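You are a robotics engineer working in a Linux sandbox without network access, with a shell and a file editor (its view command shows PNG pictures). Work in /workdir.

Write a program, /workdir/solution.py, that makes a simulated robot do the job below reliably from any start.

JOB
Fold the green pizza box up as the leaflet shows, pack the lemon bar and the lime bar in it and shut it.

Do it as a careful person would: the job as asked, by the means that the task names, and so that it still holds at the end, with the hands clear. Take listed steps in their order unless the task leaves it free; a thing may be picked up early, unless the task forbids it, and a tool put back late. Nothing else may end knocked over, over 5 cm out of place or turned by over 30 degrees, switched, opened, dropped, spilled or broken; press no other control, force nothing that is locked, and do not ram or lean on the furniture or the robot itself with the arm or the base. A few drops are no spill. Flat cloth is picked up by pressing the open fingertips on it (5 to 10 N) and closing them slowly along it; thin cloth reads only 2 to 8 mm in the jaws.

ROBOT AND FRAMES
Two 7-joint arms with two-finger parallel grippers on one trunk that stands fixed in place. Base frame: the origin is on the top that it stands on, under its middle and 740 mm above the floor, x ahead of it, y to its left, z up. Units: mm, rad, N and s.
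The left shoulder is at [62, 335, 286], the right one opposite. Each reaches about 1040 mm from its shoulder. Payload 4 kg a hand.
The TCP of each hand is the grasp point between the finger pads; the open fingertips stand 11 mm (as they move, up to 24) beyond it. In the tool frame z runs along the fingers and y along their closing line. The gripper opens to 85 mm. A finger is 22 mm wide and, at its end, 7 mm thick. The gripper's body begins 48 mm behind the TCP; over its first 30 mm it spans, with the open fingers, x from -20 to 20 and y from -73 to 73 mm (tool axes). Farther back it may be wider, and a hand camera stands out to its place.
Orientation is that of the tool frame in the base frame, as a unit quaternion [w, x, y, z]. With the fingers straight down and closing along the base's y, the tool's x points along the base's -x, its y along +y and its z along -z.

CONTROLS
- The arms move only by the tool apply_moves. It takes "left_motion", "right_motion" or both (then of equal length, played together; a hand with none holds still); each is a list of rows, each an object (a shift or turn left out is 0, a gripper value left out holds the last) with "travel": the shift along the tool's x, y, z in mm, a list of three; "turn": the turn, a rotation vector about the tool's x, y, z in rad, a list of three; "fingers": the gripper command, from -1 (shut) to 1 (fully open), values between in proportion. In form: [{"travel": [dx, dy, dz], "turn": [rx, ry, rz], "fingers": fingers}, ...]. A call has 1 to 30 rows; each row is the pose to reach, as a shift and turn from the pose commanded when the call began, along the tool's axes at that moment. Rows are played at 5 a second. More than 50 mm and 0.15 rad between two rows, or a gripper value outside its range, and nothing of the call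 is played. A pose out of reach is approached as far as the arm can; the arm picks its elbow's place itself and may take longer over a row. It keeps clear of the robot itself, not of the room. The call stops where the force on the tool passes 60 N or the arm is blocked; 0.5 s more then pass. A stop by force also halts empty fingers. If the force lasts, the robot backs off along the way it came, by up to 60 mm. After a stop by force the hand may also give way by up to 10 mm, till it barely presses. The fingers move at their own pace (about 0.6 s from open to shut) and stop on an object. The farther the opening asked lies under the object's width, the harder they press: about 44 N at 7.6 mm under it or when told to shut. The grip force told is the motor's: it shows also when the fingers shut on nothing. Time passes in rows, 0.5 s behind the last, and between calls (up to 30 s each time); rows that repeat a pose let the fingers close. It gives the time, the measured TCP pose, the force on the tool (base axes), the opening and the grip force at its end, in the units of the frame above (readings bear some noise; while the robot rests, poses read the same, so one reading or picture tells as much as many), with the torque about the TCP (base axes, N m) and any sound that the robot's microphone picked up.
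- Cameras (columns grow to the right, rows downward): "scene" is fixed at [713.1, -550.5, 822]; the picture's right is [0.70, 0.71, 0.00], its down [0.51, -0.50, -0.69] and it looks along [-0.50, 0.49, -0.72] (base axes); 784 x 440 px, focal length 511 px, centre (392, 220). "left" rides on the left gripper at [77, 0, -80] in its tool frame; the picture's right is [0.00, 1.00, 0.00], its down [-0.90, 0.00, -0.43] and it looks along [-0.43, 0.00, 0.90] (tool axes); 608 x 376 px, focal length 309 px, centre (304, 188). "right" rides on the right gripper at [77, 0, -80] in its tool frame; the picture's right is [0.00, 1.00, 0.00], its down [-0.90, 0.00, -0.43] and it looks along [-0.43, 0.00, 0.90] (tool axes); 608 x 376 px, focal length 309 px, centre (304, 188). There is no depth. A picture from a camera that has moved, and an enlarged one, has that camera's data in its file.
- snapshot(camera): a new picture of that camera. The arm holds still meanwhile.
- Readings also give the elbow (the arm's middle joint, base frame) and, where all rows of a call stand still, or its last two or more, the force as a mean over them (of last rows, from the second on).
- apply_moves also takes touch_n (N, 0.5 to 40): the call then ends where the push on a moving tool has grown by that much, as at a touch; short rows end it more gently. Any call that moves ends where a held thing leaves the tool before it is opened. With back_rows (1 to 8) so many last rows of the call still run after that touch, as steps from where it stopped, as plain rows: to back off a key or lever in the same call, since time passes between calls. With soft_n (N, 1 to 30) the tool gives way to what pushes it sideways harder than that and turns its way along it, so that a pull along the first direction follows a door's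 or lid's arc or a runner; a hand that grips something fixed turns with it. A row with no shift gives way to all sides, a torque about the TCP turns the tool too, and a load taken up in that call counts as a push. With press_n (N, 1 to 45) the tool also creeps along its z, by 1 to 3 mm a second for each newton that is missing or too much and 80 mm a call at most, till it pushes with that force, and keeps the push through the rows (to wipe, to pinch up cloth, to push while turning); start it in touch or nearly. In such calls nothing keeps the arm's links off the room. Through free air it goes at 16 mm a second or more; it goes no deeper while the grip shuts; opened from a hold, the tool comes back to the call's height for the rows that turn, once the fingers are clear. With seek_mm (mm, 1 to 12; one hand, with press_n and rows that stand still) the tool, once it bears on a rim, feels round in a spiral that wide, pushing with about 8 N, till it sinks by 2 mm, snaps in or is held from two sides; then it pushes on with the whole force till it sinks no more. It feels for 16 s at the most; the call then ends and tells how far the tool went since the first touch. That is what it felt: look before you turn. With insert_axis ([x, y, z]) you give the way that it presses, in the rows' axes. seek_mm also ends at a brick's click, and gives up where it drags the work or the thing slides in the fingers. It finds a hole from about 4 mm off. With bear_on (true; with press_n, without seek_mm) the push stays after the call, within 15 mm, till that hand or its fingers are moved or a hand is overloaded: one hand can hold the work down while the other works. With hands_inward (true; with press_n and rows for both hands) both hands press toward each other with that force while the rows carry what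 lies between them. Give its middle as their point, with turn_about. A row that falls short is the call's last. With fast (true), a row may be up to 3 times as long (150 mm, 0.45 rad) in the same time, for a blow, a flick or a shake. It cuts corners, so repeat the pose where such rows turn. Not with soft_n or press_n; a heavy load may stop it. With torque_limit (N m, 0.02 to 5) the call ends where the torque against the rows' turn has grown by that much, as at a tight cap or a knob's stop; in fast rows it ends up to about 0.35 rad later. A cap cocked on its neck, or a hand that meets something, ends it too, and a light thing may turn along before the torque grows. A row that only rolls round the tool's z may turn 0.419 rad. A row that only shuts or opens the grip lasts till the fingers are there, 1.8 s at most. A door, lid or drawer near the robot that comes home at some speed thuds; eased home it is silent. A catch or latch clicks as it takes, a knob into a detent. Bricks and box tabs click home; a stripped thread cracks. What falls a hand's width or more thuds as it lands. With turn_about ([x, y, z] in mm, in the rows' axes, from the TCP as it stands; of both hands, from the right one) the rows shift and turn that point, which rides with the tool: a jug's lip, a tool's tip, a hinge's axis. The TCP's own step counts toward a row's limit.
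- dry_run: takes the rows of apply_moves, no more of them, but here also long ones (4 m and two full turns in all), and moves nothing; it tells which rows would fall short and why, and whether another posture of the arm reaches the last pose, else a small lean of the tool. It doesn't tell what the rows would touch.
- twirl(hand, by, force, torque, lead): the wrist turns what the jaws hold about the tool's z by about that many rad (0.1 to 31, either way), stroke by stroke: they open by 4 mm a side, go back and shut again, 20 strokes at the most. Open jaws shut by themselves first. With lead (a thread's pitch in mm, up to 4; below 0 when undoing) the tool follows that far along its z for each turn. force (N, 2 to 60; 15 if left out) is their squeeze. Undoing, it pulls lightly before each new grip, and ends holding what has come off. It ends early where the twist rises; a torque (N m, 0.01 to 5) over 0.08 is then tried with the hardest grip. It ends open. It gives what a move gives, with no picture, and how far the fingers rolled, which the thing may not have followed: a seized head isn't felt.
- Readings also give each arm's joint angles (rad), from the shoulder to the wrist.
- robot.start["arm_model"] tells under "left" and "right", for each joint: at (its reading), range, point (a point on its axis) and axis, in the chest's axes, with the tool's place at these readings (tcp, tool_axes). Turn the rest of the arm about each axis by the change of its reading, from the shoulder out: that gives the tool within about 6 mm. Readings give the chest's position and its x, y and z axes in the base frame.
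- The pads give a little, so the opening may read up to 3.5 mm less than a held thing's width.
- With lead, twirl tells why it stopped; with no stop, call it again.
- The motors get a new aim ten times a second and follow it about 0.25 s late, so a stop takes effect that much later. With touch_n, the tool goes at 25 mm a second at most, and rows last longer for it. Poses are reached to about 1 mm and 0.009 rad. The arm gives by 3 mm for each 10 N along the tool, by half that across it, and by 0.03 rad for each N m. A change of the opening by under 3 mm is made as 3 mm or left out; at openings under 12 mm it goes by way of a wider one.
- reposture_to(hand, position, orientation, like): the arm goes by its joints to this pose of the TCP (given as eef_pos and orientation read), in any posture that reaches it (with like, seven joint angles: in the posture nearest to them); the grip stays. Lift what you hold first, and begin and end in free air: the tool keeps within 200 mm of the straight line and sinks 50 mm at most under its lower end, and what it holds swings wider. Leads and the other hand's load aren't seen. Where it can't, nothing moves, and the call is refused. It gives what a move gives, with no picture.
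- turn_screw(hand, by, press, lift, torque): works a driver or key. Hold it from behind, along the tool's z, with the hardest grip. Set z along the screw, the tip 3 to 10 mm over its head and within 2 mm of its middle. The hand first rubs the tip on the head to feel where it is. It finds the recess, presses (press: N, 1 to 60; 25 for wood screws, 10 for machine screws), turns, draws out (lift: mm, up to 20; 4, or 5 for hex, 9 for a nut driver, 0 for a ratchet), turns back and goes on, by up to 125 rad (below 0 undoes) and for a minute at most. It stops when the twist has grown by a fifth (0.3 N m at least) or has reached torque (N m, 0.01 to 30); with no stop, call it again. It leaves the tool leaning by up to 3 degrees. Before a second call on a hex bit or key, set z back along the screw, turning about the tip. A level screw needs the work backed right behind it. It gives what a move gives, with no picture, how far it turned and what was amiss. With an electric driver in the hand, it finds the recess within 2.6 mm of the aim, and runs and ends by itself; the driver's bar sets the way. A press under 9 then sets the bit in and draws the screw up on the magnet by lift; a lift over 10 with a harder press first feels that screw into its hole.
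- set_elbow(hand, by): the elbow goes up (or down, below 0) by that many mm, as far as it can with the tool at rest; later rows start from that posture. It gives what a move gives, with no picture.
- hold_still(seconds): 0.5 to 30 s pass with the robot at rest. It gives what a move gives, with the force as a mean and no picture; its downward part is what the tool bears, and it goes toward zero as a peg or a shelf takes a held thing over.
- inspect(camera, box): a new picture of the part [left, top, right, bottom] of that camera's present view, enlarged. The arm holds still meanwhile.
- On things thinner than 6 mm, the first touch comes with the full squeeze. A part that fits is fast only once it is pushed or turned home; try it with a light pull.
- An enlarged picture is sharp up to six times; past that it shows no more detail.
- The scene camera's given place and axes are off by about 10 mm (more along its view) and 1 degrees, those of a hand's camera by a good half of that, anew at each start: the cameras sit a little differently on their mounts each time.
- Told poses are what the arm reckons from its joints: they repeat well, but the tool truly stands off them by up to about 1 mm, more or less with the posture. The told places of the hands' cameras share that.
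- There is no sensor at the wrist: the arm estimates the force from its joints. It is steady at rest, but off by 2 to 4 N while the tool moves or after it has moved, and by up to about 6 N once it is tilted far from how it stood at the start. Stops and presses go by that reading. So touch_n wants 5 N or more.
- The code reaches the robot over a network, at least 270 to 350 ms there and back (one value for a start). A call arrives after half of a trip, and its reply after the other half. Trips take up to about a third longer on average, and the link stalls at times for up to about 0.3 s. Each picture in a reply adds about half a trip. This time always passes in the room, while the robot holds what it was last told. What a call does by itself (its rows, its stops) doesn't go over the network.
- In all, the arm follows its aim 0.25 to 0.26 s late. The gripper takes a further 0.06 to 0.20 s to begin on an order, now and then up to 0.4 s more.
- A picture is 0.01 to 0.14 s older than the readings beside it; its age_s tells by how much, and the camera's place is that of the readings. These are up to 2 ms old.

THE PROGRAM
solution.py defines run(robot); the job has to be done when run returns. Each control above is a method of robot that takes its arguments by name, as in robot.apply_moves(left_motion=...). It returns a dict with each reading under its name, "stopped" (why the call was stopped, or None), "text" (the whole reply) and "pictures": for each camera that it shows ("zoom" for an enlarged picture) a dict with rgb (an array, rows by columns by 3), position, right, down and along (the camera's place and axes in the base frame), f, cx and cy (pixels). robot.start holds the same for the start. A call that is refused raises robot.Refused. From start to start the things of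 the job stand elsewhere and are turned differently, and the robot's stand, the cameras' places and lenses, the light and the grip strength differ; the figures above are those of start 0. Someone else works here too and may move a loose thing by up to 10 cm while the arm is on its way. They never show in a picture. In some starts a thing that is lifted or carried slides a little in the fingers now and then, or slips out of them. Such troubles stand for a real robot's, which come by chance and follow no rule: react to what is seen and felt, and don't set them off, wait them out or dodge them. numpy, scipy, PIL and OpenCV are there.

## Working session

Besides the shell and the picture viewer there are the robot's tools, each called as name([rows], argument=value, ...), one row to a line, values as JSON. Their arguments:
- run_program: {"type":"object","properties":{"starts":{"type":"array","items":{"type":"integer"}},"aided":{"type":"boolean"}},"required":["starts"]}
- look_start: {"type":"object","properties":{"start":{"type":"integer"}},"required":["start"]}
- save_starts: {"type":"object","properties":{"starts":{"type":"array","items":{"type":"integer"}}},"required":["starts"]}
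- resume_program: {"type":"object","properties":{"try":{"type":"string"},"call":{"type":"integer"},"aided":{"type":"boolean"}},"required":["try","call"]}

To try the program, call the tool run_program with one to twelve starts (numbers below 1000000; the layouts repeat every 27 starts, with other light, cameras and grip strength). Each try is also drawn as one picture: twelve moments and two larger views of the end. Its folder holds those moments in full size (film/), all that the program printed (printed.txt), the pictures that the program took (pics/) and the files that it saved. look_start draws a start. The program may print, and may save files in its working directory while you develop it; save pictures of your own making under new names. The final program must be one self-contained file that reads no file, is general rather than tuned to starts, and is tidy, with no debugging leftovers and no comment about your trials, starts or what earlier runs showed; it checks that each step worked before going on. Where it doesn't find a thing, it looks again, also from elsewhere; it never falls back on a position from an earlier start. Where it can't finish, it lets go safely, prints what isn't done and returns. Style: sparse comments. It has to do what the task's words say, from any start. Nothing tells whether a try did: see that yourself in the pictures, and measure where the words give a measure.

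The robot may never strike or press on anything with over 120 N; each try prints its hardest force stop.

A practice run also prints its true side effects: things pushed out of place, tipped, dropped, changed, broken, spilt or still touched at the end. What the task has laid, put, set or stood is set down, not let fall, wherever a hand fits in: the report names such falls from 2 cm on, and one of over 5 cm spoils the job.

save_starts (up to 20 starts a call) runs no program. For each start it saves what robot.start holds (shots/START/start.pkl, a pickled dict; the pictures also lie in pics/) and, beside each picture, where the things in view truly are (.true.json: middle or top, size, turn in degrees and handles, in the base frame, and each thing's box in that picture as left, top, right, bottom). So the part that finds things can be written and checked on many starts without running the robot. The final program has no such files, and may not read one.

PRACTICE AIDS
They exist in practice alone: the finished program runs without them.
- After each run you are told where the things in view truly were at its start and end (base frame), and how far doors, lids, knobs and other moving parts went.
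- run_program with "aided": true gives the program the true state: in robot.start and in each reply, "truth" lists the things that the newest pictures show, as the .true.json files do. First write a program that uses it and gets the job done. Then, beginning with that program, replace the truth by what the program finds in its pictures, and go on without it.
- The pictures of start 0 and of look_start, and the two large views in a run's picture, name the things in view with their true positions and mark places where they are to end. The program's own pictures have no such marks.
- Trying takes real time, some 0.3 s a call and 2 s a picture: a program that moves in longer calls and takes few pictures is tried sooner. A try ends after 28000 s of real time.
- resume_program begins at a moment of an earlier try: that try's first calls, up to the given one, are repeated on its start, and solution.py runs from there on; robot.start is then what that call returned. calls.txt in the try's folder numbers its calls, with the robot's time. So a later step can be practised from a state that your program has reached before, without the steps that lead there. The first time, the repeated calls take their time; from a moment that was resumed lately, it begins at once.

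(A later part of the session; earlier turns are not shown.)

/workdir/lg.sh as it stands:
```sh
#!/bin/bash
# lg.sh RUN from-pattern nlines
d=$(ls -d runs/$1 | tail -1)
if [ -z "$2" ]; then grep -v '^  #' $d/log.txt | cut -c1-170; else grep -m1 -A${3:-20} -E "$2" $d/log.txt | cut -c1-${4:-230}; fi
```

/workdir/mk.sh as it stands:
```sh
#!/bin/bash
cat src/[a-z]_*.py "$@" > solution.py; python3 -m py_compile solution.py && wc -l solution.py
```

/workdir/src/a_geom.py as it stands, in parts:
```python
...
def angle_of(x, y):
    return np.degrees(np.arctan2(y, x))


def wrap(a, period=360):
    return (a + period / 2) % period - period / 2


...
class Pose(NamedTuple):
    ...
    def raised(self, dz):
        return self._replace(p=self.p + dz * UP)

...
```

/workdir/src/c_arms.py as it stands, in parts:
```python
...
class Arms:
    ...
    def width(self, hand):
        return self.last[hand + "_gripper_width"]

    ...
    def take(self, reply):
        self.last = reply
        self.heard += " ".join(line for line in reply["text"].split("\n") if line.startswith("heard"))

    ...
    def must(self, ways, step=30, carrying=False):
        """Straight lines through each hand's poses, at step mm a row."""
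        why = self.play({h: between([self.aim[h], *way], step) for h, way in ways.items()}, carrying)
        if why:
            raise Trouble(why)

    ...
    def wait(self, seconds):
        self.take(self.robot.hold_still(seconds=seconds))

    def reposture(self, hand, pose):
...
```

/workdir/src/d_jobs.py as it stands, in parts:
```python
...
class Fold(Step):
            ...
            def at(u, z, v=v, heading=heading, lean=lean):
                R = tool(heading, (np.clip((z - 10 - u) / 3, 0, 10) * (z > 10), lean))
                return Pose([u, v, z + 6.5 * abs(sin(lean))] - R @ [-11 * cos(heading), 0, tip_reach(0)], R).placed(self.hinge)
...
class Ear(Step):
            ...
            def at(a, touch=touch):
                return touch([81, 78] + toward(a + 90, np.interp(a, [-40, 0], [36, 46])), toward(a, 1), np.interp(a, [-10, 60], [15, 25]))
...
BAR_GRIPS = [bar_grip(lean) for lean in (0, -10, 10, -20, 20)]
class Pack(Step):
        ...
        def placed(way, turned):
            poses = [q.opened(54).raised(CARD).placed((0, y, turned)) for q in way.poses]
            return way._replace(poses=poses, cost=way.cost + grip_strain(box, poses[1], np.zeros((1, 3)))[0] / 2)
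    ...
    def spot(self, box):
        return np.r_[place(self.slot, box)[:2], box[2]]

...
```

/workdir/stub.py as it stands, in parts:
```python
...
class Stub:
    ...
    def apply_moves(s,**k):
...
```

run_program(starts=[0,2,7,8,9,17,21,23], aided=true)

```text
start 0: the program ran to its end; ended at 887 s after 393 calls; force stops 0; side effects: lime bar broken; picture: runs/069_start0/film.png
truly, at the start (base frame, mm): green pizza box middle [149.0, -112.0, 2.0], turned -168.0 degrees; lemon bar middle [288.0, 205.0, 10.0], turned -160.0 degrees; green pizza box inside top [150.0, -113.0, 3.0], turned -168.0 degrees; lime bar middle [45.0, 204.0, 10.0], turned -53.0 degrees; green pizza box left side middle [249.0, -91.0, 2.0], turned to -0.0 degrees (shut 90.0, open 0.0); green pizza box left back ear middle [271.0, -195.0, 2.0], turned to 0.0 degrees (shut 90.0, open 0.0); green pizza box left front ear middle [228.0, 14.0, 2.0], turned to -0.0 degrees (shut 90.0, open 0.0); green pizza box left lid wing middle [282.0, -301.0, 2.0], turned to 0.0 degrees (shut 90.0, open 0.0); green pizza box back wall middle [171.0, -217.0, 2.0], turned to -0.0 degrees (shut 90.0, open 0.0); green pizza box front wall middle [128.0, -6.0, 2.0], turned to -0.0 degrees (shut 90.0, open 0.0); green pizza box wall top middle [122.0, 22.0, 2.0], turned to -0.0 degrees (shut 90.0, open 0.0); green pizza box inner wall middle [116.0, 50.0, 2.0], turned to 0.0 degrees (shut 90.0, open 0.0); green pizza box lid middle [192.0, -317.0, 2.0], turned to 0.0 degrees (shut 90.0, open 0.0); green lolly mould middle [590.0, 784.0, 39.0], turned 0.0 degrees
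truly, at the end (base frame, mm): green pizza box inside top [276.0, 23.0, 3.0], turned -179.0 degrees; green pizza box lid middle [276.0, 20.0, 49.0], turned to 91.9 degrees (shut 90.0, open 0.0); green pizza box wall top middle [275.0, 103.0, 53.0], turned to 79.8 degrees (shut 90.0, open 0.0); green pizza box right lid wing middle [203.0, 21.0, 30.0], turned to 88.0 degrees (shut 90.0, open 0.0); green pizza box right side middle [199.0, 23.0, 27.0], turned to 89.9 degrees (shut 90.0, open 0.0); green pizza box back wall middle [277.0, -57.0, 27.0], turned to 90.5 degrees (shut 90.0, open 0.0); green pizza box lid flap middle [275.0, 91.0, 26.0], turned to 100.7 degrees (shut 90.0, open 0.0); green pizza box inner wall middle [275.0, 99.0, 29.0], turned to 99.2 degrees (shut 90.0, open 0.0); green pizza box front wall middle [275.0, 106.0, 27.0], turned to 89.5 degrees (shut 90.0, open 0.0); green pizza box left lid wing middle [349.0, 23.0, 30.0], turned to 88.1 degrees (shut 90.0, open 0.0); green pizza box left side middle [352.0, 25.0, 27.0], turned to 90.9 degrees (shut 90.0, open 0.0)
truly, parts that move: green pizza box left side turns from 90 (shut) to 0 (open) degrees: -0 at the start, -0 to 157.7 on the way, 90.9 at the end; green pizza box left back ear turns from 90 (shut) to 0 (open) degrees: 0 at the start, -68.1 to 157.1 on the way, 90 at the end; green pizza box left front ear turns from 90 (shut) to 0 (open) degrees: -0 at the start, -68.1 to 158.5 on the way, 89.6 at the end; green pizza box left lid wing turns from 90 (shut) to 0 (open) degrees: 0 at the start, 0 to 102.4 on the way, 88.1 at the end; green pizza box back wall turns from 90 (shut) to 0 (open) degrees: -0 at the start, -3.6 to 90.5 on the way, 90.5 at the end; green pizza box front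 wall turns from 90 (shut) to 0 (open) degrees: -0 at the start, -0 to 90 on the way, 89.5 at the end; green pizza box wall top turns from 90 (shut) to 0 (open) degrees: -0 at the start, -0 to 80.8 on the way, 79.8 at the end; green pizza box inner wall turns from 90 (shut) to 0 (open) degrees: 0 at the start, 0 to 104.8 on the way, 99.2 at the end
The box is folded, holds both bars and is shut.

start 2: the program ran to its end; ended at 756 s after 339 calls; force stops 0; side effects: none; picture: runs/069_start2/film.png
truly, at the start (base frame, mm): green pizza box middle [166.0, 53.0, 2.0], turned -17.0 degrees; lemon bar middle [26.0, -195.0, 10.0], turned 34.0 degrees; green pizza box inside top [166.0, 55.0, 3.0], turned -17.0 degrees; lime bar middle [173.0, -292.0, 10.0], turned -170.0 degrees; leaflet middle [440.0, 133.0, 133.0], turned -93.0 degrees; loaf tin middle [495.0, -280.0, 35.0], turned -84.0 degrees; green pizza box right side middle [264.0, 24.0, 2.0], turned to -0.0 degrees (shut 90.0, open 0.0); green pizza box right back ear middle [294.0, 126.0, 2.0], turned to 0.0 degrees (shut 90.0, open 0.0); green pizza box right front ear middle [233.0, -79.0, 2.0], turned to -0.0 degrees (shut 90.0, open 0.0)
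truly, at the end (base frame, mm): green pizza box middle [151.0, -1.0, 2.0], turned -12.0 degrees; lemon bar middle [26.0, -195.0, 10.0], turned 34.0 degrees; green pizza box inside top [152.0, 1.0, 3.0], turned -12.0 degrees; lime bar middle [173.0, -292.0, 10.0], turned -170.0 degrees; green pizza box right lid wing middle [276.0, 190.0, 19.0], turned to 60.0 degrees (shut 90.0, open 0.0); green pizza box left lid wing middle [106.0, 226.0, 2.0], turned to 1.6 degrees (shut 90.0, open 0.0); green pizza box lid middle [195.0, 204.0, 2.0], turned to 0.1 degrees (shut 90.0, open 0.0); green pizza box left back ear middle [122.0, 88.0, 26.0], turned to 85.3 degrees (shut 90.0, open 0.0); green pizza box lid flap middle [216.0, 299.0, 2.0], turned to 0.2 degrees (shut 90.0, open 0.0); green pizza box right back ear middle [215.0, 66.0, 27.0], turned to 89.4 degrees (shut 90.0, open 0.0); green pizza box back wall middle [174.0, 104.0, 2.0], turned to -0.1 degrees (shut 90.0, open 0.0); green pizza box left side middle [77.0, 15.0, 27.0], turned to 91.4 degrees (shut 90.0, open 0.0); leaflet middle [440.0, 133.0, 133.0], turned -93.0 degrees; green pizza box right side middle [226.0, -17.0, 27.0], turned to 90.2 degrees (shut 90.0, open 0.0); green pizza box wall top middle [135.0, -78.0, 53.0], turned to 79.9 degrees (shut 90.0, open 0.0); green pizza box front wall middle [134.0, -81.0, 27.0], turned to 89.5 degrees (shut 90.0, open 0.0)
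truly, parts that move: green pizza box right side turns from 90 (shut) to 0 (open) degrees: -0 at the start, -0 to 158 on the way, 90.2 at the end; green pizza box right back ear turns from 90 (shut) to 0 (open) degrees: 0 at the start, -69.1 to 156.4 on the way, 89.4 at the end; green pizza box right front ear turns from 90 (shut) to 0 (open) degrees: -0 at the start, -66.8 to 157.8 on the way, 89.6 at the end; green pizza box back wall turns from 90 (shut) to 0 (open) degrees: -0 at the start, -4.8 to 0.3 on the way, -0.1 at the end; green pizza box left back ear turns from 90 (shut) to 0 (open) degrees: 0 at the start, -65.9 to 149.6 on the way, 85.3 at the end; green pizza box lid turns from 90 (shut) to 0 (open) degrees: 0 at the start, -0.3 to 3.7 on the way, 0.1 at the end; green pizza box left lid wing turns from 90 (shut) to 0 (open) degrees: 0 at the start, 0 to 1.8 on the way, 1.6 at the end; green pizza box left side turns from 90 (shut) to 0 (open) degrees: -0 at the start, -0 to 157.1 on the way, 91.4 at the end
Stopped: folding up a wing does not work
Not done: folding up a wing, folding up a flap, raising the back wall, packing the bars, bringing the lid down, shutting the lid

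start 7: the program ran to its end; ended at 368 s after 145 calls; force stops 0; side effects: none; picture: runs/069_start7/film.png
truly, at the start (base frame, mm): green pizza box middle [101.0, -161.0, 2.0], turned -172.0 degrees; lemon bar middle [104.0, 98.0, 10.0], turned 91.0 degrees; green pizza box inside top [101.0, -163.0, 3.0], turned -172.0 degrees; lime bar middle [70.0, 198.0, 10.0], turned 117.0 degrees; green pizza box left front ear middle [188.0, -41.0, 2.0], turned to -0.0 degrees (shut 90.0, open 0.0); green pizza box left side middle [202.0, -148.0, 2.0], turned to -0.0 degrees (shut 90.0, open 0.0); green pizza box left back ear middle [216.0, -253.0, 2.0], turned to 0.0 degrees (shut 90.0, open 0.0); green pizza box front wall middle [87.0, -55.0, 2.0], turned to -0.0 degrees (shut 90.0, open 0.0); green pizza box wall top middle [83.0, -26.0, 2.0], turned to -0.0 degrees (shut 90.0, open 0.0); green pizza box inner wall middle [79.0, 2.0, 2.0], turned to 0.0 degrees (shut 90.0, open 0.0); green pizza box left lid wing middle [220.0, -360.0, 2.0], turned to 0.0 degrees (shut 90.0, open 0.0); green pizza box back wall middle [115.0, -268.0, 2.0], turned to -0.0 degrees (shut 90.0, open 0.0); green pizza box lid flap middle [141.0, -465.0, 2.0], turned to 0.0 degrees (shut 90.0, open 0.0)
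truly, at the end (base frame, mm): green pizza box middle [166.0, -133.0, 2.0], turned -133.0 degrees; lemon bar middle [104.0, 98.0, 10.0], turned 91.0 degrees; green pizza box inside top [167.0, -134.0, 3.0], turned -133.0 degrees; lime bar middle [70.0, 198.0, 10.0], turned 117.0 degrees; green pizza box right front ear middle [74.0, -117.0, 31.0], turned to 89.6 degrees (shut 90.0, open 0.0); green pizza box right side middle [111.0, -192.0, 27.0], turned to 81.8 degrees (shut 90.0, open 0.0); green pizza box left back ear middle [256.0, -151.0, 27.0], turned to 90.1 degrees (shut 90.0, open 0.0); green pizza box left side middle [218.0, -77.0, 27.0], turned to 90.2 degrees (shut 90.0, open 0.0); green pizza box front wall middle [87.0, -60.0, 2.0], turned to -0.0 degrees (shut 90.0, open 0.0); green pizza box back wall middle [244.0, -206.0, 2.0], turned to 0.2 degrees (shut 90.0, open 0.0); green pizza box wall top middle [66.0, -40.0, 2.0], turned to 0.1 degrees (shut 90.0, open 0.0); green pizza box right back ear middle [175.0, -273.0, 24.0], turned to -34.6 degrees (shut 90.0, open 0.0); green pizza box inner wall middle [45.0, -21.0, 2.0], turned to -0.0 degrees (shut 90.0, open 0.0); green pizza box left front ear middle [152.0, 4.0, 27.0], turned to -29.8 degrees (shut 90.0, open 0.0); green pizza box lid middle [319.0, -276.0, 1.0], turned to -0.4 degrees (shut 90.0, open 0.0); green pizza box left lid wing middle [384.0, -211.0, 1.0], turned to -0.0 degrees (shut 90.0, open 0.0)
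truly, parts that move: green pizza box left front ear turns from 90 (shut) to 0 (open) degrees: -0 at the start, -59.5 to -0 on the way, -29.8 at the end; green pizza box left side turns from 90 (shut) to 0 (open) degrees: -0 at the start, -0 to 155.1 on the way, 90.2 at the end; green pizza box left back ear turns from 90 (shut) to 0 (open) degrees: 0 at the start, -59.5 to 156.8 on the way, 90.1 at the end; green pizza box front wall turns from 90 (shut) to 0 (open) degrees: -0 at the start, -0 to 0.5 on the way, -0 at the end; green pizza box wall top turns from 90 (shut) to 0 (open) degrees: -0 at the start, -0 to 0.1 on the way, 0.1 at the end; green pizza box inner wall turns from 90 (shut) to 0 (open) degrees: 0 at the start, 0 to 0 on the way, -0 at the end; green pizza box left lid wing turns from 90 (shut) to 0 (open) degrees: 0 at the start, 0 to 0 on the way, -0 at the end; green pizza box back wall turns from 90 (shut) to 0 (open) degrees: -0 at the start, -0.3 to 0.4 on the way, 0.2 at the end
Stopped: a pose was out of reach
Not done: turning an ear in, lifting the front wall, rolling the front wall over, locking the front wall, folding up a wing, folding up a flap, raising the back wall, packing the bars, bringing the lid down, shutting the lid

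start 8: the program ran to its end; ended at 833 s after 364 calls; force stops 0; side effects: none; picture: runs/069_start8/film.png
truly, at the start (base frame, mm): green pizza box middle [216.0, -129.0, 2.0], turned -177.0 degrees; lemon bar middle [168.0, 221.0, 10.0], turned 142.0 degrees; green pizza box inside top [216.0, -131.0, 3.0], turned -177.0 degrees; lime bar middle [8.0, 149.0, 10.0], turned -79.0 degrees; green pizza box left front ear middle [313.0, -17.0, 2.0], turned to -0.0 degrees (shut 90.0, open 0.0); green pizza box left back ear middle [323.0, -231.0, 2.0], turned to 0.0 degrees (shut 90.0, open 0.0); green pizza box left side middle [318.0, -124.0, 2.0], turned to -0.0 degrees (shut 90.0, open 0.0); green pizza box left lid wing middle [317.0, -337.0, 2.0], turned to 0.0 degrees (shut 90.0, open 0.0); green pizza box inner wall middle [208.0, 36.0, 2.0], turned to 0.0 degrees (shut 90.0, open 0.0); green pizza box wall top middle [210.0, 7.0, 2.0], turned to -0.0 degrees (shut 90.0, open 0.0); green pizza box back wall middle [221.0, -236.0, 2.0], turned to -0.0 degrees (shut 90.0, open 0.0); green pizza box front wall middle [211.0, -22.0, 2.0], turned to -0.0 degrees (shut 90.0, open 0.0); green pizza box lid middle [226.0, -338.0, 2.0], turned to 0.0 degrees (shut 90.0, open 0.0); green pizza box lid flap middle [230.0, -435.0, 2.0], turned to 0.0 degrees (shut 90.0, open 0.0); green pizza box right back ear middle [119.0, -240.0, 2.0], turned to 0.0 degrees (shut 90.0, open 0.0)
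truly, at the end (base frame, mm): green pizza box middle [246.0, -48.0, 2.0], turned -171.0 degrees; green pizza box inside top [246.0, -49.0, 3.0], turned -171.0 degrees; green pizza box wall top middle [234.0, 30.0, 53.0], turned to 78.9 degrees (shut 90.0, open 0.0); green pizza box lid middle [246.0, -52.0, 50.0], turned to 91.7 degrees (shut 90.0, open 0.0); green pizza box inner wall middle [234.0, 26.0, 29.0], turned to 100.1 degrees (shut 90.0, open 0.0); green pizza box lid flap middle [235.0, 18.0, 26.0], turned to 101.2 degrees (shut 90.0, open 0.0); green pizza box front wall middle [233.0, 33.0, 27.0], turned to 89.6 degrees (shut 90.0, open 0.0); green pizza box left lid wing middle [318.0, -39.0, 30.0], turned to 88.1 degrees (shut 90.0, open 0.0); green pizza box left side middle [321.0, -36.0, 27.0], turned to 90.7 degrees (shut 90.0, open 0.0); green pizza box right lid wing middle [174.0, -61.0, 30.0], turned to 88.0 degrees (shut 90.0, open 0.0); green pizza box right side middle [170.0, -59.0, 27.0], turned to 89.9 degrees (shut 90.0, open 0.0); green pizza box back wall middle [258.0, -128.0, 27.0], turned to 90.5 degrees (shut 90.0, open 0.0); green pizza box right back ear middle [210.0, -132.0, 27.0], turned to 90.0 degrees (shut 90.0, open 0.0)
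truly, parts that move: green pizza box left front ear turns from 90 (shut) to 0 (open) degrees: -0 at the start, -70.3 to 158 on the way, 89.6 at the end; green pizza box left back ear turns from 90 (shut) to 0 (open) degrees: 0 at the start, -70.2 to 156.8 on the way, 89.8 at the end; green pizza box left side turns from 90 (shut) to 0 (open) degrees: -0 at the start, -0 to 158.4 on the way, 90.7 at the end; green pizza box left lid wing turns from 90 (shut) to 0 (open) degrees: 0 at the start, 0 to 105.6 on the way, 88.1 at the end; green pizza box inner wall turns from 90 (shut) to 0 (open) degrees: 0 at the start, 0 to 114.5 on the way, 100.1 at the end; green pizza box wall top turns from 90 (shut) to 0 (open) degrees: -0 at the start, -0 to 80.4 on the way, 78.9 at the end; green pizza box back wall turns from 90 (shut) to 0 (open) degrees: -0 at the start, -3.9 to 90.5 on the way, 90.5 at the end; green pizza box front wall turns from 90 (shut) to 0 (open) degrees: -0 at the start, -0 to 90.2 on the way, 89.6 at the end
The box is folded, holds both bars and is shut.

start 9: the program ran to its end; ended at 781 s after 352 calls; force stops 0; side effects: lime bar broken; picture: runs/069_start9/film.png
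truly, at the start (base frame, mm): green pizza box middle [155.0, -154.0, 2.0], turned 168.0 degrees; lemon bar middle [247.0, 161.0, 10.0], turned -146.0 degrees; green pizza box inside top [155.0, -156.0, 3.0], turned 168.0 degrees; lime bar middle [40.0, 167.0, 10.0], turned 72.0 degrees; green pizza box left side middle [255.0, -176.0, 2.0], turned to -0.0 degrees (shut 90.0, open 0.0); green pizza box left back ear middle [232.0, -281.0, 2.0], turned to 0.0 degrees (shut 90.0, open 0.0); green pizza box left front ear middle [278.0, -71.0, 2.0], turned to -0.0 degrees (shut 90.0, open 0.0); green pizza box left lid wing middle [199.0, -382.0, 2.0], turned to 0.0 degrees (shut 90.0, open 0.0); green pizza box inner wall middle [191.0, 6.0, 2.0], turned to 0.0 degrees (shut 90.0, open 0.0); green pizza box wall top middle [184.0, -21.0, 2.0], turned to -0.0 degrees (shut 90.0, open 0.0); green pizza box front wall middle [178.0, -50.0, 2.0], turned to -0.0 degrees (shut 90.0, open 0.0); green pizza box back wall middle [132.0, -259.0, 2.0], turned to -0.0 degrees (shut 90.0, open 0.0)
truly, at the end (base frame, mm): green pizza box middle [259.0, -14.0, 2.0], turned 179.0 degrees; green pizza box inside top [259.0, -16.0, 3.0], turned 179.0 degrees; green pizza box lid middle [259.0, -19.0, 50.0], turned to 91.1 degrees (shut 90.0, open 0.0); green pizza box left lid wing middle [332.0, -18.0, 31.0], turned to 88.1 degrees (shut 90.0, open 0.0); green pizza box left side middle [335.0, -16.0, 27.0], turned to 91.1 degrees (shut 90.0, open 0.0); green pizza box wall top middle [261.0, 64.0, 53.0], turned to 80.3 degrees (shut 90.0, open 0.0); green pizza box right lid wing middle [186.0, -15.0, 31.0], turned to 88.0 degrees (shut 90.0, open 0.0); green pizza box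 right side middle [183.0, -13.0, 27.0], turned to 89.9 degrees (shut 90.0, open 0.0); green pizza box lid flap middle [261.0, 53.0, 28.0], turned to 101.3 degrees (shut 90.0, open 0.0); green pizza box inner wall middle [261.0, 60.0, 28.0], turned to 98.8 degrees (shut 90.0, open 0.0); green pizza box front wall middle [261.0, 67.0, 27.0], turned to 89.5 degrees (shut 90.0, open 0.0); green pizza box back wall middle [257.0, -96.0, 27.0], turned to 90.5 degrees (shut 90.0, open 0.0); leaflet middle [-167.0, -211.0, 133.0], turned 90.0 degrees
truly, parts that move: green pizza box left side turns from 90 (shut) to 0 (open) degrees: -0 at the start, -0 to 158.6 on the way, 91.1 at the end; green pizza box left back ear turns from 90 (shut) to 0 (open) degrees: 0 at the start, -71.1 to 153.5 on the way, 90 at the end; green pizza box left front ear turns from 90 (shut) to 0 (open) degrees: -0 at the start, -71.1 to 158.1 on the way, 89.6 at the end; green pizza box left lid wing turns from 90 (shut) to 0 (open) degrees: 0 at the start, 0 to 106 on the way, 88.1 at the end; green pizza box inner wall turns from 90 (shut) to 0 (open) degrees: 0 at the start, 0 to 107.8 on the way, 98.8 at the end; green pizza box wall top turns from 90 (shut) to 0 (open) degrees: -0 at the start, -0 to 81.2 on the way, 80.3 at the end; green pizza box front wall turns from 90 (shut) to 0 (open) degrees: -0 at the start, -0 to 90.5 on the way, 89.5 at the end; green pizza box back wall turns from 90 (shut) to 0 (open) degrees: -0 at the start, -4.2 to 90.5 on the way, 90.5 at the end
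The box is folded, holds both bars and is shut.

start 17: the program ran to its end; ended at 930 s after 403 calls; force stops 0; side effects: none; picture: runs/069_start17/film.png
truly, at the start (base frame, mm): green pizza box middle [187.0, 111.0, 2.0], turned -3.0 degrees; lemon bar middle [45.0, -147.0, 10.0], turned 51.0 degrees; green pizza box inside top [188.0, 112.0, 3.0], turned -3.0 degrees; lime bar middle [212.0, -126.0, 10.0], turned 83.0 degrees; leaflet middle [428.0, 165.0, 133.0], turned -89.0 degrees; loaf tin middle [445.0, -230.0, 35.0], turned -84.0 degrees; green pizza box right back ear middle [295.0, 212.0, 2.0], turned to 0.0 degrees (shut 90.0, open 0.0); green pizza box right side middle [290.0, 106.0, 2.0], turned to -0.0 degrees (shut 90.0, open 0.0); green pizza box right lid wing middle [289.0, 318.0, 2.0], turned to 0.0 degrees (shut 90.0, open 0.0); green pizza box right front ear middle [284.0, -2.0, 2.0], turned to -0.0 degrees (shut 90.0, open 0.0); green pizza box back wall middle [193.0, 218.0, 2.0], turned to -0.0 degrees (shut 90.0, open 0.0); green pizza box lid middle [198.0, 320.0, 2.0], turned to 0.0 degrees (shut 90.0, open 0.0); green pizza box front wall middle [182.0, 3.0, 2.0], turned to -0.0 degrees (shut 90.0, open 0.0); green pizza box wall top middle [181.0, -25.0, 2.0], turned to -0.0 degrees (shut 90.0, open 0.0); green pizza box inner wall middle [179.0, -54.0, 2.0], turned to 0.0 degrees (shut 90.0, open 0.0); green pizza box lid flap middle [202.0, 417.0, 2.0], turned to 0.0 degrees (shut 90.0, open 0.0)
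truly, at the end (base frame, mm): green pizza box middle [211.0, -45.0, 2.0], turned 24.0 degrees; lemon bar middle [221.0, -320.0, 10.0], turned 90.0 degrees; green pizza box inside top [210.0, -43.0, 3.0], turned 24.0 degrees; lime bar middle [-42.0, -159.0, 10.0], turned -120.0 degrees; green pizza box left side middle [141.0, -76.0, 27.0], turned to 89.6 degrees (shut 90.0, open 0.0); green pizza box inner wall middle [247.0, -126.0, 59.0], turned to 60.9 degrees (shut 90.0, open 0.0); green pizza box left front ear middle [200.0, -136.0, 27.0], turned to 89.0 degrees (shut 90.0, open 0.0); green pizza box wall top middle [257.0, -147.0, 45.0], turned to 42.1 degrees (shut 90.0, open 0.0); green pizza box front wall middle [250.0, -134.0, 22.0], turned to 52.4 degrees (shut 90.0, open 0.0); green pizza box left back ear middle [135.0, 6.0, 27.0], turned to 91.6 degrees (shut 90.0, open 0.0); green pizza box right front ear middle [286.0, -96.0, 27.0], turned to 91.0 degrees (shut 90.0, open 0.0); green pizza box right side middle [280.0, -13.0, 27.0], turned to 89.7 degrees (shut 90.0, open 0.0); green pizza box right back ear middle [222.0, 46.0, 27.0], turned to 90.3 degrees (shut 90.0, open 0.0); green pizza box back wall middle [167.0, 53.0, 2.0], turned to -0.1 degrees (shut 90.0, open 0.0); green pizza box left lid wing middle [40.0, 111.0, 2.0], turned to 1.3 degrees (shut 90.0, open 0.0); green pizza box lid middle [125.0, 146.0, 2.0], turned to 0.1 degrees (shut 90.0, open 0.0)
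truly, parts that move: green pizza box right back ear turns from 90 (shut) to 0 (open) degrees: 0 at the start, -69.1 to 159.4 on the way, 90.3 at the end; green pizza box right side turns from 90 (shut) to 0 (open) degrees: -0 at the start, -0 to 158 on the way, 89.7 at the end; green pizza box right lid wing turns from 90 (shut) to 0 (open) degrees: 0 at the start, 0 to 1.2 on the way, 1.2 at the end; green pizza box right front ear turns from 90 (shut) to 0 (open) degrees: -0 at the start, -69.1 to 158.5 on the way, 91 at the end; green pizza box back wall turns from 90 (shut) to 0 (open) degrees: -0 at the start, -4.7 to 14.6 on the way, -0.1 at the end; green pizza box lid turns from 90 (shut) to 0 (open) degrees: 0 at the start, -0.5 to 5.2 on the way, 0.1 at the end; green pizza box front wall turns from 90 (shut) to 0 (open) degrees: -0 at the start, -0.2 to 91.4 on the way, 52.4 at the end; green pizza box wall top turns from 90 (shut) to 0 (open) degrees: -0 at the start, -0.1 to 68.2 on the way, 42.1 at the end
Stopped: rolling the front wall over does not work
Not done: rolling the front wall over, locking the front wall, folding up a wing, folding up a flap, raising the back wall, packing the bars, bringing the lid down, shutting the lid

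start 21: the program ran to its end; ended at 907 s after 390 calls; force stops 0; side effects: none; picture: runs/069_start21/film.png
truly, at the start (base frame, mm): green pizza box middle [222.0, 272.0, 2.0], turned 170.0 degrees; lemon bar middle [161.0, 528.0, 10.0], turned -73.0 degrees; green pizza box inside top [222.0, 270.0, 3.0], turned 170.0 degrees; lime bar middle [30.0, 652.0, 10.0], turned 30.0 degrees; green pizza box left lid wing middle [275.0, 46.0, 2.0], turned to 0.0 degrees (shut 90.0, open 0.0); green pizza box left back ear middle [304.0, 148.0, 2.0], turned to 0.0 degrees (shut 90.0, open 0.0); green pizza box lid middle [185.0, 66.0, 2.0], turned to 0.0 degrees (shut 90.0, open 0.0); green pizza box back wall middle [203.0, 166.0, 2.0], turned to -0.0 degrees (shut 90.0, open 0.0); green pizza box lid flap middle [167.0, -30.0, 2.0], turned to 0.0 degrees (shut 90.0, open 0.0); green pizza box left side middle [323.0, 253.0, 2.0], turned to -0.0 degrees (shut 90.0, open 0.0); loaf tin middle [-245.0, 630.0, 35.0], turned 96.0 degrees; green pizza box right lid wing middle [94.0, 79.0, 2.0], turned to 0.0 degrees (shut 90.0, open 0.0)
truly, at the end (base frame, mm): green pizza box middle [259.0, 100.0, 2.0], turned -179.0 degrees; green pizza box inside top [259.0, 98.0, 3.0], turned -179.0 degrees; green pizza box left lid wing middle [332.0, 99.0, 31.0], turned to 88.0 degrees (shut 90.0, open 0.0); green pizza box left side middle [336.0, 101.0, 27.0], turned to 89.9 degrees (shut 90.0, open 0.0); green pizza box lid middle [259.0, 95.0, 51.0], turned to 91.0 degrees (shut 90.0, open 0.0); green pizza box wall top middle [258.0, 178.0, 53.0], turned to 80.6 degrees (shut 90.0, open 0.0); green pizza box lid flap middle [258.0,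 167.0, 28.0], turned to 101.3 degrees (shut 90.0, open 0.0); green pizza box inner wall middle [258.0, 175.0, 28.0], turned to 98.5 degrees (shut 90.0, open 0.0); green pizza box front wall middle [258.0, 182.0, 27.0], turned to 89.5 degrees (shut 90.0, open 0.0); green pizza box back wall middle [261.0, 18.0, 27.0], turned to 90.5 degrees (shut 90.0, open 0.0); green pizza box right front ear middle [211.0, 177.0, 27.0], turned to 89.6 degrees (shut 90.0, open 0.0); green pizza box right lid wing middle [187.0, 97.0, 31.0], turned to 88.0 degrees (shut 90.0, open 0.0); green pizza box right side middle [183.0, 99.0, 27.0], turned to 89.9 degrees (shut 90.0, open 0.0)
truly, parts that move: green pizza box left lid wing turns from 90 (shut) to 0 (open) degrees: 0 at the start, 0 to 103.8 on the way, 88 at the end; green pizza box left back ear turns from 90 (shut) to 0 (open) degrees: 0 at the start, -56.8 to 155.2 on the way, 90 at the end; green pizza box lid turns from 90 (shut) to 0 (open) degrees: 0 at the start, -0.7 to 91 on the way, 91 at the end; green pizza box back wall turns from 90 (shut) to 0 (open) degrees: -0 at the start, -3.8 to 90.5 on the way, 90.5 at the end; green pizza box lid flap turns from 90 (shut) to 0 (open) degrees: 0 at the start, 0 to 172 on the way, 101.3 at the end; green pizza box left side turns from 90 (shut) to 0 (open) degrees: -0 at the start, -0 to 154.3 on the way, 89.9 at the end; green pizza box right lid wing turns from 90 (shut) to 0 (open) degrees: 0 at the start, 0 to 104.5 on the way, 88 at the end; green pizza box right back ear turns from 90 (shut) to 0 (open) degrees: 0 at the start, -61.9 to 158.8 on the way, 90.7 at the end
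The box is folded, holds both bars and is shut.

start 23: the program ran to its end; ended at 1432 s after 604 calls; force stops 0; side effects: none; picture: runs/069_start23/film.png
truly, at the start (base frame, mm): green pizza box middle [179.0, 78.0, 2.0], turned 36.0 degrees; lemon bar middle [-1.0, -163.0, 10.0], turned 154.0 degrees; green pizza box inside top [178.0, 79.0, 3.0], turned 36.0 degrees; lime bar middle [140.0, -189.0, 10.0], turned 177.0 degrees; leaflet middle [477.0, 81.0, 133.0], turned -91.0 degrees; green pizza box right front ear middle [324.0, 50.0, 2.0], turned to -0.0 degrees (shut 90.0, open 0.0); green pizza box inner wall middle [275.0, -56.0, 2.0], turned to 0.0 degrees (shut 90.0, open 0.0); green pizza box wall top middle [258.0, -33.0, 2.0], turned to -0.0 degrees (shut 90.0, open 0.0); green pizza box front wall middle [241.0, -10.0, 2.0], turned to -0.0 degrees (shut 90.0, open 0.0); green pizza box right side middle [262.0, 137.0, 2.0], turned to -0.0 degrees (shut 90.0, open 0.0); loaf tin middle [495.0, -280.0, 35.0], turned -84.0 degrees; green pizza box left front ear middle [158.0, -69.0, 2.0], turned to -0.0 degrees (shut 90.0, open 0.0); green pizza box left side middle [96.0, 18.0, 2.0], turned to -0.0 degrees (shut 90.0, open 0.0); green pizza box right back ear middle [200.0, 224.0, 2.0], turned to 0.0 degrees (shut 90.0, open 0.0); green pizza box back wall middle [116.0, 165.0, 2.0], turned to -0.0 degrees (shut 90.0, open 0.0)
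truly, at the end (base frame, mm): green pizza box middle [255.0, 74.0, 2.0], turned 0.0 degrees; lemon bar middle [-1.0, -163.0, 10.0], turned 154.0 degrees; green pizza box inside top [255.0, 76.0, 3.0], turned 0.0 degrees; lime bar middle [140.0, -189.0, 10.0], turned 177.0 degrees; leaflet middle [477.0, 81.0, 133.0], turned -91.0 degrees; green pizza box right side middle [331.0, 74.0, 27.0], turned to 90.1 degrees (shut 90.0, open 0.0); green pizza box right front ear middle [302.0, -8.0, 27.0], turned to 82.5 degrees (shut 90.0, open 0.0); green pizza box inner wall middle [254.0, -60.0, 43.0], turned to 63.3 degrees (shut 90.0, open 0.0); green pizza box right back ear middle [303.0, 153.0, 27.0], turned to 89.4 degrees (shut 90.0, open 0.0); green pizza box left front ear middle [208.0, -4.0, 26.0], turned to 88.5 degrees (shut 90.0, open 0.0); green pizza box left side middle [179.0, 75.0, 27.0], turned to 91.1 degrees (shut 90.0, open 0.0); green pizza box left back ear middle [207.0, 153.0, 26.0], turned to 89.3 degrees (shut 90.0, open 0.0); green pizza box wall top middle [254.0, -60.0, 16.0], turned to 16.7 degrees (shut 90.0, open 0.0); green pizza box front wall middle [254.0, -32.0, 8.0], turned to 14.7 degrees (shut 90.0, open 0.0); green pizza box back wall middle [255.0, 182.0, 2.0], turned to 0.0 degrees (shut 90.0, open 0.0); loaf tin middle [495.0, -280.0, 35.0], turned -84.0 degrees
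truly, parts that move: green pizza box right front ear turns from 90 (shut) to 0 (open) degrees: -0 at the start, -72.5 to 157.5 on the way, 82.5 at the end; green pizza box inner wall turns from 90 (shut) to 0 (open) degrees: 0 at the start, -0.1 to 107.5 on the way, 63.3 at the end; green pizza box wall top turns from 90 (shut) to 0 (open) degrees: -0 at the start, -1.3 to 70.8 on the way, 16.7 at the end; green pizza box front wall turns from 90 (shut) to 0 (open) degrees: -0 at the start, -0.3 to 90.7 on the way, 14.7 at the end; green pizza box right side turns from 90 (shut) to 0 (open) degrees: -0 at the start, -0 to 159.1 on the way, 90.1 at the end; green pizza box left front ear turns from 90 (shut) to 0 (open) degrees: -0 at the start, -64.6 to 157 on the way, 88.5 at the end; green pizza box left side turns from 90 (shut) to 0 (open) degrees: -0 at the start, -0 to 156.6 on the way, 91.1 at the end; green pizza box right back ear turns from 90 (shut) to 0 (open) degrees: 0 at the start, -72.5 to 157.2 on the way, 89.4 at the end
Stopped: raising the back wall does not work
Not done: raising the back wall, packing the bars, bringing the lid down, shutting the lid
```

```bash
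cd /workdir; ./lg.sh 069_start0 | grep -v '^  ~\|^  SEE' | cut -c1-150 | head -c 5000
```

```text
ROOM box(150 -113 192) lemon(288 205 -71) lime(45 203 36) table(-160 -736 384 456)
DO Fold s- try0 box(150 -113 192) right:(-144 46 25) h180 l(0 -10) left:(44 -7 28) h0 l(0 -18)
SEE Fold s- s-=90 e--=-35 e-+=-35 err([0.8 0.4 0.6]) 
DRAG left (-76 0 43) h90 l(0 0) (149 -113 192)->(285 -66 180) n13
DO Fold s+ try0 box(284 -66 180) right:(144 0 24) h0 l(0 0) left:(-44 -54 28) h180 l(0 -10)
SEE Fold s+ s+=90 e+-=-30 e++=-31 err([-0.2 -0.9  0.2]) 
DO Ear e+- try0 box(289 -70 181) left:(121 -84 40) h180 l(0 -12) right:(0 45 27) h0 l(0 0)
SEE Ear e+- e+-=91 err([-0.1 -0.6  0.3]) 
DO Ear e-- try0 box(289 -70 181) left:(-122 -87 41) h-135 l(-8 -8) right:(42 0 27) h135 l(0 0)
SEE Ear e-- e--=92 err([ 0.6 -1.   0.1]) 
DO Ear e-+ try0 box(290 -69 181) right:(-122 87 41) h135 l(-8 8) left:(42 0 27) h45 l(0 0)
SEE Ear e-+ e-+=90 err([-0.6 -0.5  0.3]) 
DO Ear e++ try0 box(289 -71 181) left:(121 82 40) h45 l(8 -8) right:(-47 0 29) h180 l(-12 0)
SEE Ear e++ e++=88 err([ 1.4 -0.4  0.2]) 
DO LiftFront try0 box(291 -69 181) left:(-91 -174 24) h180 l(0 0) right:(0 -10 27) h0 l(0 0)
SEE LiftFront front=21 err([ 0.5 -1.1  0.5]) 
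DO Roll try0 box(290 -69 181) left:(-20 -208 39) h90 l(0 0) right:(-30 170 27) h90 l(0 0)
CARRY lemon right 0/1 (288 205 -71)->(280 220 0)
DO Roll try0 box(291 -69 181) left:(-20 -208 39) h90 l(0 0) right:(-30 170 27) h90 l(0 0)
SEE Roll front=92 err([-0.3  0.4  0.4]) 
DO Lock try0 box(291 -68 181) left:(-40 -76 74) h0 l(0 0)
SEE Lock  err([-1.1 -1.   0.5]) 
DRAG left (0 -78 43) h0 l(0 0) (290 -69 181)->(270 22 180) n8
DO Fold w- try0 box(270 21 180) right:(-131 237 24) h180 l(0 0) left:(43 212 28) h-135 l(7 -7)
SEE Fold w- w-=59 err([-0.2 -0.8 -0.1]) 
DO Fold w+ try0 box(271 20 180) left:(131 193 24) h0 l(0 0) right:(-43 218 28) h-135 l(-7 7)
SEE Fold w+ w+=61 err([1.  0.1 0.3]) 
DO Fold flap try0 box(274 21 179) right:(-39 344 25) h90 l(-10 0) left:(0 171 28) h180 l(0 -10)
SEE Fold flap flap=100 err([ 1.2 -0.7  0.3]) 
DO RaiseBack try0 box(274 20 179) right:(-21 319 51) h90 l(-8 12) left:(0 -78 43) h0 l(0 0)
STANDBACK False set()
SEE RaiseBack back=40 err([-1.  -2.8 -0.2]) 
CARRY lemon right 0/0 (280 220 -180)->(274 -27 180)
STANDBACK False {'lemon'}
CARRY lime right 0/1 (45 203 36)->(275 37 180)
TROUBLE stopped in row 12 (right hand): the held thing left the tool; the commanded pose is now the measured one @must<fly<bring<carry<h
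CARRY lime right 2/1 (47 204 37)->(277 37 180)
TROUBLE the lime bar was missed @carry<h<pack<advance<work
CARRY lime right 1/0 (47 202 36)->(276 37 180)
DO LowerLid try0 box(274 18 180) right:(-126 199 153) h180 l(-12 0) left:(126 199 153) h0 l(12 0)
STANDBACK False set()
SEE LowerLid back=90 lid=60 err([ 1.9 -1.1 -0.3]) 
DO PressLid try0 box(278 23 181) left:(0 -23 143) h0 l(0 0)
STANDBACK False set()
SEE PressLid lid=90 err([-0.7  1.3 -0.3]) 
END real 1054s
```

```bash
cd /workdir; ./lg.sh 069_start0 'CARRY lime' 48 190; echo; grep -c . runs/069_start9/log.txt; grep TROUBLE runs/069_start9/log.txt | cut -c1-150
```

```text
CARRY lime right 0/1 (45 203 36)->(275 37 180)
  #308 711s apply |l*15 p(509 534 240) w0/34 F(0 -1 2) |r*15 p(44 202 142) w66/0 F(0 0 0) 
  ~ (277 18 180) sh0.84 d2.4 
  SEE  err([ 1.6 -1.7 -0.4]) 
  #311 714s apply |l F(1 0 1) |r*3 p(48 205 65) w66/0 F(0 -1 1) 
  #313 717s apply |l F(1 0 2) |r*6 p(48 205 30) w66/0 F(-1 0 1) 
  #314 719s apply |l F(0 0 2) |r*3 p(48 205 30) w55/0 F(-1 0 1) 
  #315 721s apply |l F(1 0 2) |r*3 p(48 205 30) w51/0 F(-1 0 1) 
  #316 722s apply |l F(1 0 1) |r*3 p(48 205 30) w48/0 F(-2 1 2) 
  #317 724s apply |l F(1 0 2) |r*3 p(48 205 30) w45/2 F(-1 0 3)  T: lime(46 203 36)(0, 10.0)
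  #318 726s apply |l F(1 0 2) |r*3 p(48 205 30) w42/3 F(-1 0 4) 
  #319 727s apply |l F(1 0 2) |r*2 p(48 204 48) w42/3 F(0 0 -1) 
  #320 730s apply |l F(1 0 2) |r*13 p(256 66 96) w42/3 F(0 -1 -1) stopped in row 12 (right hand): the held thing left the tool; the commanded pose is now the measured one T: lime(253 65 5)(1
TROUBLE stopped in row 12 (right hand): the held thing left the tool; the commanded pose is now the measured one @must<fly<bring<carry<h
  #321 733s apply |l F(1 0 2) |r*12 p(47 204 47) w42/3 F(0 0 -1)  T: lime(45 202 37)(1, 18.0)
  #322 734s apply |l F(0 0 2) |r*1 p(48 205 43) w42/3 F(0 1 0) 
  #323 736s apply |l F(1 0 2) |r*4 p(48 206 38) w42/4 F(0 -1 1) stopped in row 4 (right hand): the force on the tool changed by as much as was asked; the commanded pose now lies on the row's
  #324 738s apply |l F(1 0 1) |r*3 p(48 206 38) w54/0 F(0 0 1) 
  #325 739s apply |l F(1 0 2) |r*4 p(48 204 144) w54/0 F(-1 1 0) 
  ~ (277 18 180) sh0.89 d2.4 
  SEE  err([ 1.6 -1.8 -0.5]) 
CARRY lime right 2/1 (47 204 37)->(277 37 180)
  #328 745s apply |l*15 p(399 185 331) w0/34 F(1 0 1) |r*15 p(44 202 144) w66/0 F(0 0 -1) 
  ~ (275 18 180) sh0.65 d1.8 
  SEE  err([ 0.5 -2.  -0.5]) 
  #331 748s apply |l F(1 0 1) |r*3 p(43 201 66) w66/0 F(0 0 0) 
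  #333 751s apply |l F(1 0 1) |r*6 p(44 201 30) w66/0 F(1 0 0) 
  #334 752s apply |l F(1 0 1) |r*3 p(44 201 30) w55/0 F(1 0 0) 
  #335 754s apply |l F(1 0 1) |r*3 p(44 201 30) w51/0 F(1 0 0)  T: lime(46 203 36)(0, 10.0)
  #336 756s apply |l F(1 0 1) |r*3 p(44 200 30) w48/1 F(0 0 0) 
  #337 757s apply |l F(1 0 1) |r*3 p(44 201 31) w45/2 F(-1 2 2) 
  #338 759s apply |l F(1 0 1) |r*3 p(44 200 30) w43/0 F(0 -1 -1) stopped in row 3 (right hand): the held thing left the tool; the commanded pose is now the measured one
  #339 760s apply |l F(1 0 1) |r*1 p(43 201 30) w42/1 F(-1 0 0) 
  #340 762s apply |l F(1 0 1) |r*3 p(43 201 30) w39/3 F(-1 0 1) 
TROUBLE the lime bar was missed @carry<h<pack<advance<work
  #341 764s apply |l F(1 0 1) |r*3 p(43 201 30) w54/0 F(0 0 1) 
  #342 766s apply |l F(1 0 1) |r*4 p(44 200 145) w54/0 F(-1 0 0) 
  ~ (275 18 180) sh0.64 d1.8 
  SEE  err([ 0.4 -2.1 -0.5]) 
CARRY lime right 1/0 (47 202 36)->(276 37 180)
  #345 774s apply |l*26 p(455 160 330) w0/34 F(0 0 1) |r*26 p(35 80 399) w66/0 F(0 1 -1) 
  #346 776s apply |l F(0 0 1) |r*8 p(43 200 143) w66/0 F(0 -1 0) 
  ~ (275 18 180) sh0.68 d1.8 
  SEE  err([ 0.3 -2.4 -0.3]) 
  #349 780s apply |l F(0 0 1) |r*3 p(42 200 67) w66/0 F(-1 0 0) 
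  #351 783s apply |l F(0 0 1) |r*6 p(42 199 30) w66/0 F(0 0 1) 
  #352 784s apply |l F(0 0 1) |r*3 p(42 200 31) w55/0 F(0 0 1) 
  #353 786s apply |l F(0 0 1) |r*3 p(42 200 31) w51/0 F(0 0 1) 
  #354 788s apply |l F(0 0 1) |r*3 p(42 200 31) w48/0 F(0 0 1) 

359
TROUBLE a pose was out of reach @play<must<fly<bring<approach
```

```bash
cd /workdir; f(){ grep -E -A$3 "$2" runs/069_start$1/log.txt | grep -v '~\|SEE' | sed -E 's/ apply//; s/\|[lr] F\([^)]*\) //; s/the commanded pose.*T:/T:/; s/the commanded pose.*//' | cut -c1-150; }; f 9 'CARRY' 20 | head -c 6000; f 0 '#354 ' 10
```

```text
CARRY lemon right 0/0 (247 162 -57)->(259 -70 180)
  #265 604s |r*11 p(246 161 143) w66/0 F(0 -1 2) 
  #266 605s |l*4 p(409 82 330) w0/18 F(0 2 0) 
  #269 609s |r*3 p(246 162 65) w66/0 F(-1 -1 0) 
  #271 611s |r*6 p(247 162 28) w66/0 F(-1 -1 2) 
  #272 613s |r*3 p(247 162 28) w55/0 F(-1 -1 2) 
  #273 614s |r*3 p(247 162 28) w51/0 F(-1 -1 2) 
  #274 616s |r*3 p(247 162 28) w48/1 F(-1 -1 2) 
  #275 618s |r*3 p(246 162 29) w44/2 F(-1 -2 3)  T: lemon(248 161 -57)(0, 10.0)
  #276 619s |r*3 p(246 162 29) w43/3 F(-1 -2 4) 
  #277 620s |r*2 p(246 162 47) w43/2 F(0 -2 -2) 
  #278 627s |r*30 p(263 -42 125) w43/2 F(0 0 0)  T: lemon(262 -42 -30)(0, 105.0)
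  #279 629s |r*5 p(258 -69 95) w43/2 F(0 -1 1)  T: lemon(257 -69 0)(0, 75.0)
  #280 631s |r*4 p(260 -69 46) w43/2 F(0 0 0)  T: lemon(259 -69 0)(0, 26.0)
  #281 632s |r*4 p(260 -69 33) w43/3 F(1 0 0) 
  #282 634s |r*3 p(260 -69 33) w54/0 F(1 0 0) 
  #283 636s |r*4 p(259 -68 144) w54/0 F(-1 0 -1) 
STANDBACK False {'lemon'}
--
CARRY lime right 0/0 (38 167 -18)->(261 -5 180)
  #296 661s |l*7 p(198 47 144) w0/18 F(-2 2 -1) 
  #297 665s |l*15 p(293 193 145) w0/18 F(-2 2 0) 
  #298 669s |l*15 p(401 184 331) w0/18 F(0 1 0) |r*15 p(38 169 145) w66/0 F(0 -1 0) 
  #301 672s |r*3 p(39 165 64) w66/0 F(1 0 1) 
  #303 674s |r*6 p(39 166 29) w66/0 F(0 0 0) 
  #304 676s |r*3 p(39 166 29) w55/0 F(0 0 0) 
  #305 678s |r*3 p(39 166 29) w51/0 F(0 0 0) 
  #306 679s |r*3 p(39 166 29) w48/1 F(0 0 0) 
  #307 681s |r*3 p(39 166 28) w46/0 F(0 0 0) stopped in row 3 (right hand): the held thing left the tool; 
  #308 682s |r*1 p(39 166 28) w46/1 F(0 0 0) 
  #309 684s |r*3 p(39 166 29) w43/0 F(0 0 -1) stopped in row 3 (right hand): the held thing left the tool; 
  #310 685s |r*1 p(39 166 28) w43/0 F(0 -1 0) 
  #311 686s |r*3 p(39 166 29) w39/4 F(0 0 2) 
  #312 688s |r*2 p(39 165 47) w39/4 F(0 -1 -2) 
  #313 694s |r*30 p(258 -8 96) w39/4 F(0 -1 -1)  T: lime(258 -8 0)(0, 76.0)
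  #314 696s |r*4 p(259 -8 46) w39/4 F(0 1 0) 
  #315 698s |r*4 p(259 -8 32) w39/3 F(0 -1 0) 
  #316 699s |r*3 p(260 -7 32) w54/0 F(-2 -1 1)  T: lemon(259 -71 -1)(0, 12.0)
  #354 788s |r*3 p(42 200 31) w48/0 F(0 0 1) 
  #355 789s |r*3 p(42 199 31) w45/0 F(0 0 1) 
  #356 791s |r*3 p(42 200 31) w42/1 F(0 0 2) 
  #357 792s |r*3 p(42 200 32) w39/3 F(0 0 3) 
  #358 794s |r*2 p(42 200 49) w39/3 F(0 0 0) 
  #359 799s |r*24 p(280 37 98) w39/3 F(-1 0 -1)  T: lime(274 37 -1)(0, 74.0)
  #360 801s |r*4 p(278 37 47) w39/3 F(0 2 1)  T: lime(272 37 0)(0, 24.0)
  #361 803s |r*4 p(279 37 36) w39/3 F(0 0 6) 
  #362 805s |r*3 p(279 37 36) w54/0 F(0 1 2)  T: lemon(274 -27 -1)(0, 13.0)
  #363 806s |r*4 p(279 37 145) w54/0 F(0 2 2) 
```

```bash
cd /workdir; ls runs/069_start9 | head -20; cat runs/069_start9/calls.txt | sed -n 1,3p
```

```text
calls.txt
film
film.png
log.txt
pics
printed.txt
room.pkl
shots.pkl
solution.py
1 3.0 s apply_moves
2 5.5 s reposture_to
3 9.0 s reposture_to
```

```bash
cd /workdir; cat > x3.py <<'E'

def run(robot):
    A=Arms(robot); T={t['name']:t for t in robot.start['truth']}; t=T['lemon bar']; spot=np.r_[t['centre'][:2],wrap(t['yaw']-90,180)]
    h='right'; b=angle_of(spot[0]-62,spot[1]+335); spot[2]=b+wrap(spot[2]-b,180)
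    q=BAR_GRIPS[0].at.placed(spot)
    A.reposture(h,q.raised(220)); A.must({h:[q.raised(30),q]},25)
    def st(): return f"{A.width(h):.1f}/{A.last[h+'_gripper_force']:.1f}"
    def rows(ws,dz=0):
        r=robot.apply_moves(right_motion=[{'travel':[0,0,dz*(i%2)*(i<len(ws)-2)],'fingers':w/42.5-1} for i,w in enumerate(ws)]); A.take(r)
        return st()+('!' if r['stopped'] else '')
    c=48.5
    def cyc(name,f,n):
        nonlocal c
        o=[]
        for k in range(n):
            rows([c+7]*2); o.append(f(c)); A.wait(.5); F=A.last[h+'_gripper_force']; new=A.width(h)+F/.6
            if new<c-1.6: o[-1]+='>DENT'+st(); c=new if F>.5 else c-4
            if c<25: break
        print(name,' '.join(o),flush=True)
    ramp=lambda c:rows(list(np.linspace(c+3,c-4.5,16))+[c-4.5]*2)
    ramp2=lambda c:rows(list(np.linspace(c+3,c-4.5,16))+[c-4.5]*2,.3)
    one=lambda c:rows([c-4.5]*3)
    near=lambda c:(rows([c+.8]*3),rows([c-3.5]*3))[1]
    steps=lambda c:','.join([rows([c+d]*3) for d in (2.5,-.5,-3.5,-6.5)][1:])
    print('fine',' '.join(rows([w]*3) for w in (60,59,58,57,56,55,54,53)))
    S=[('ramp',ramp,12),('ramp2',ramp2,12),('near',near,12),('one',one,12),('steps',steps,10)]
    if spot[0]<260: S=S[2:4]+S[:2]+S[4:]
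    for s in S: cyc(*s)
    rows([70]*2); A.must({h:[q.raised(100)]})
E
./mk.sh x3.py
```

```text
1991 solution.py
```

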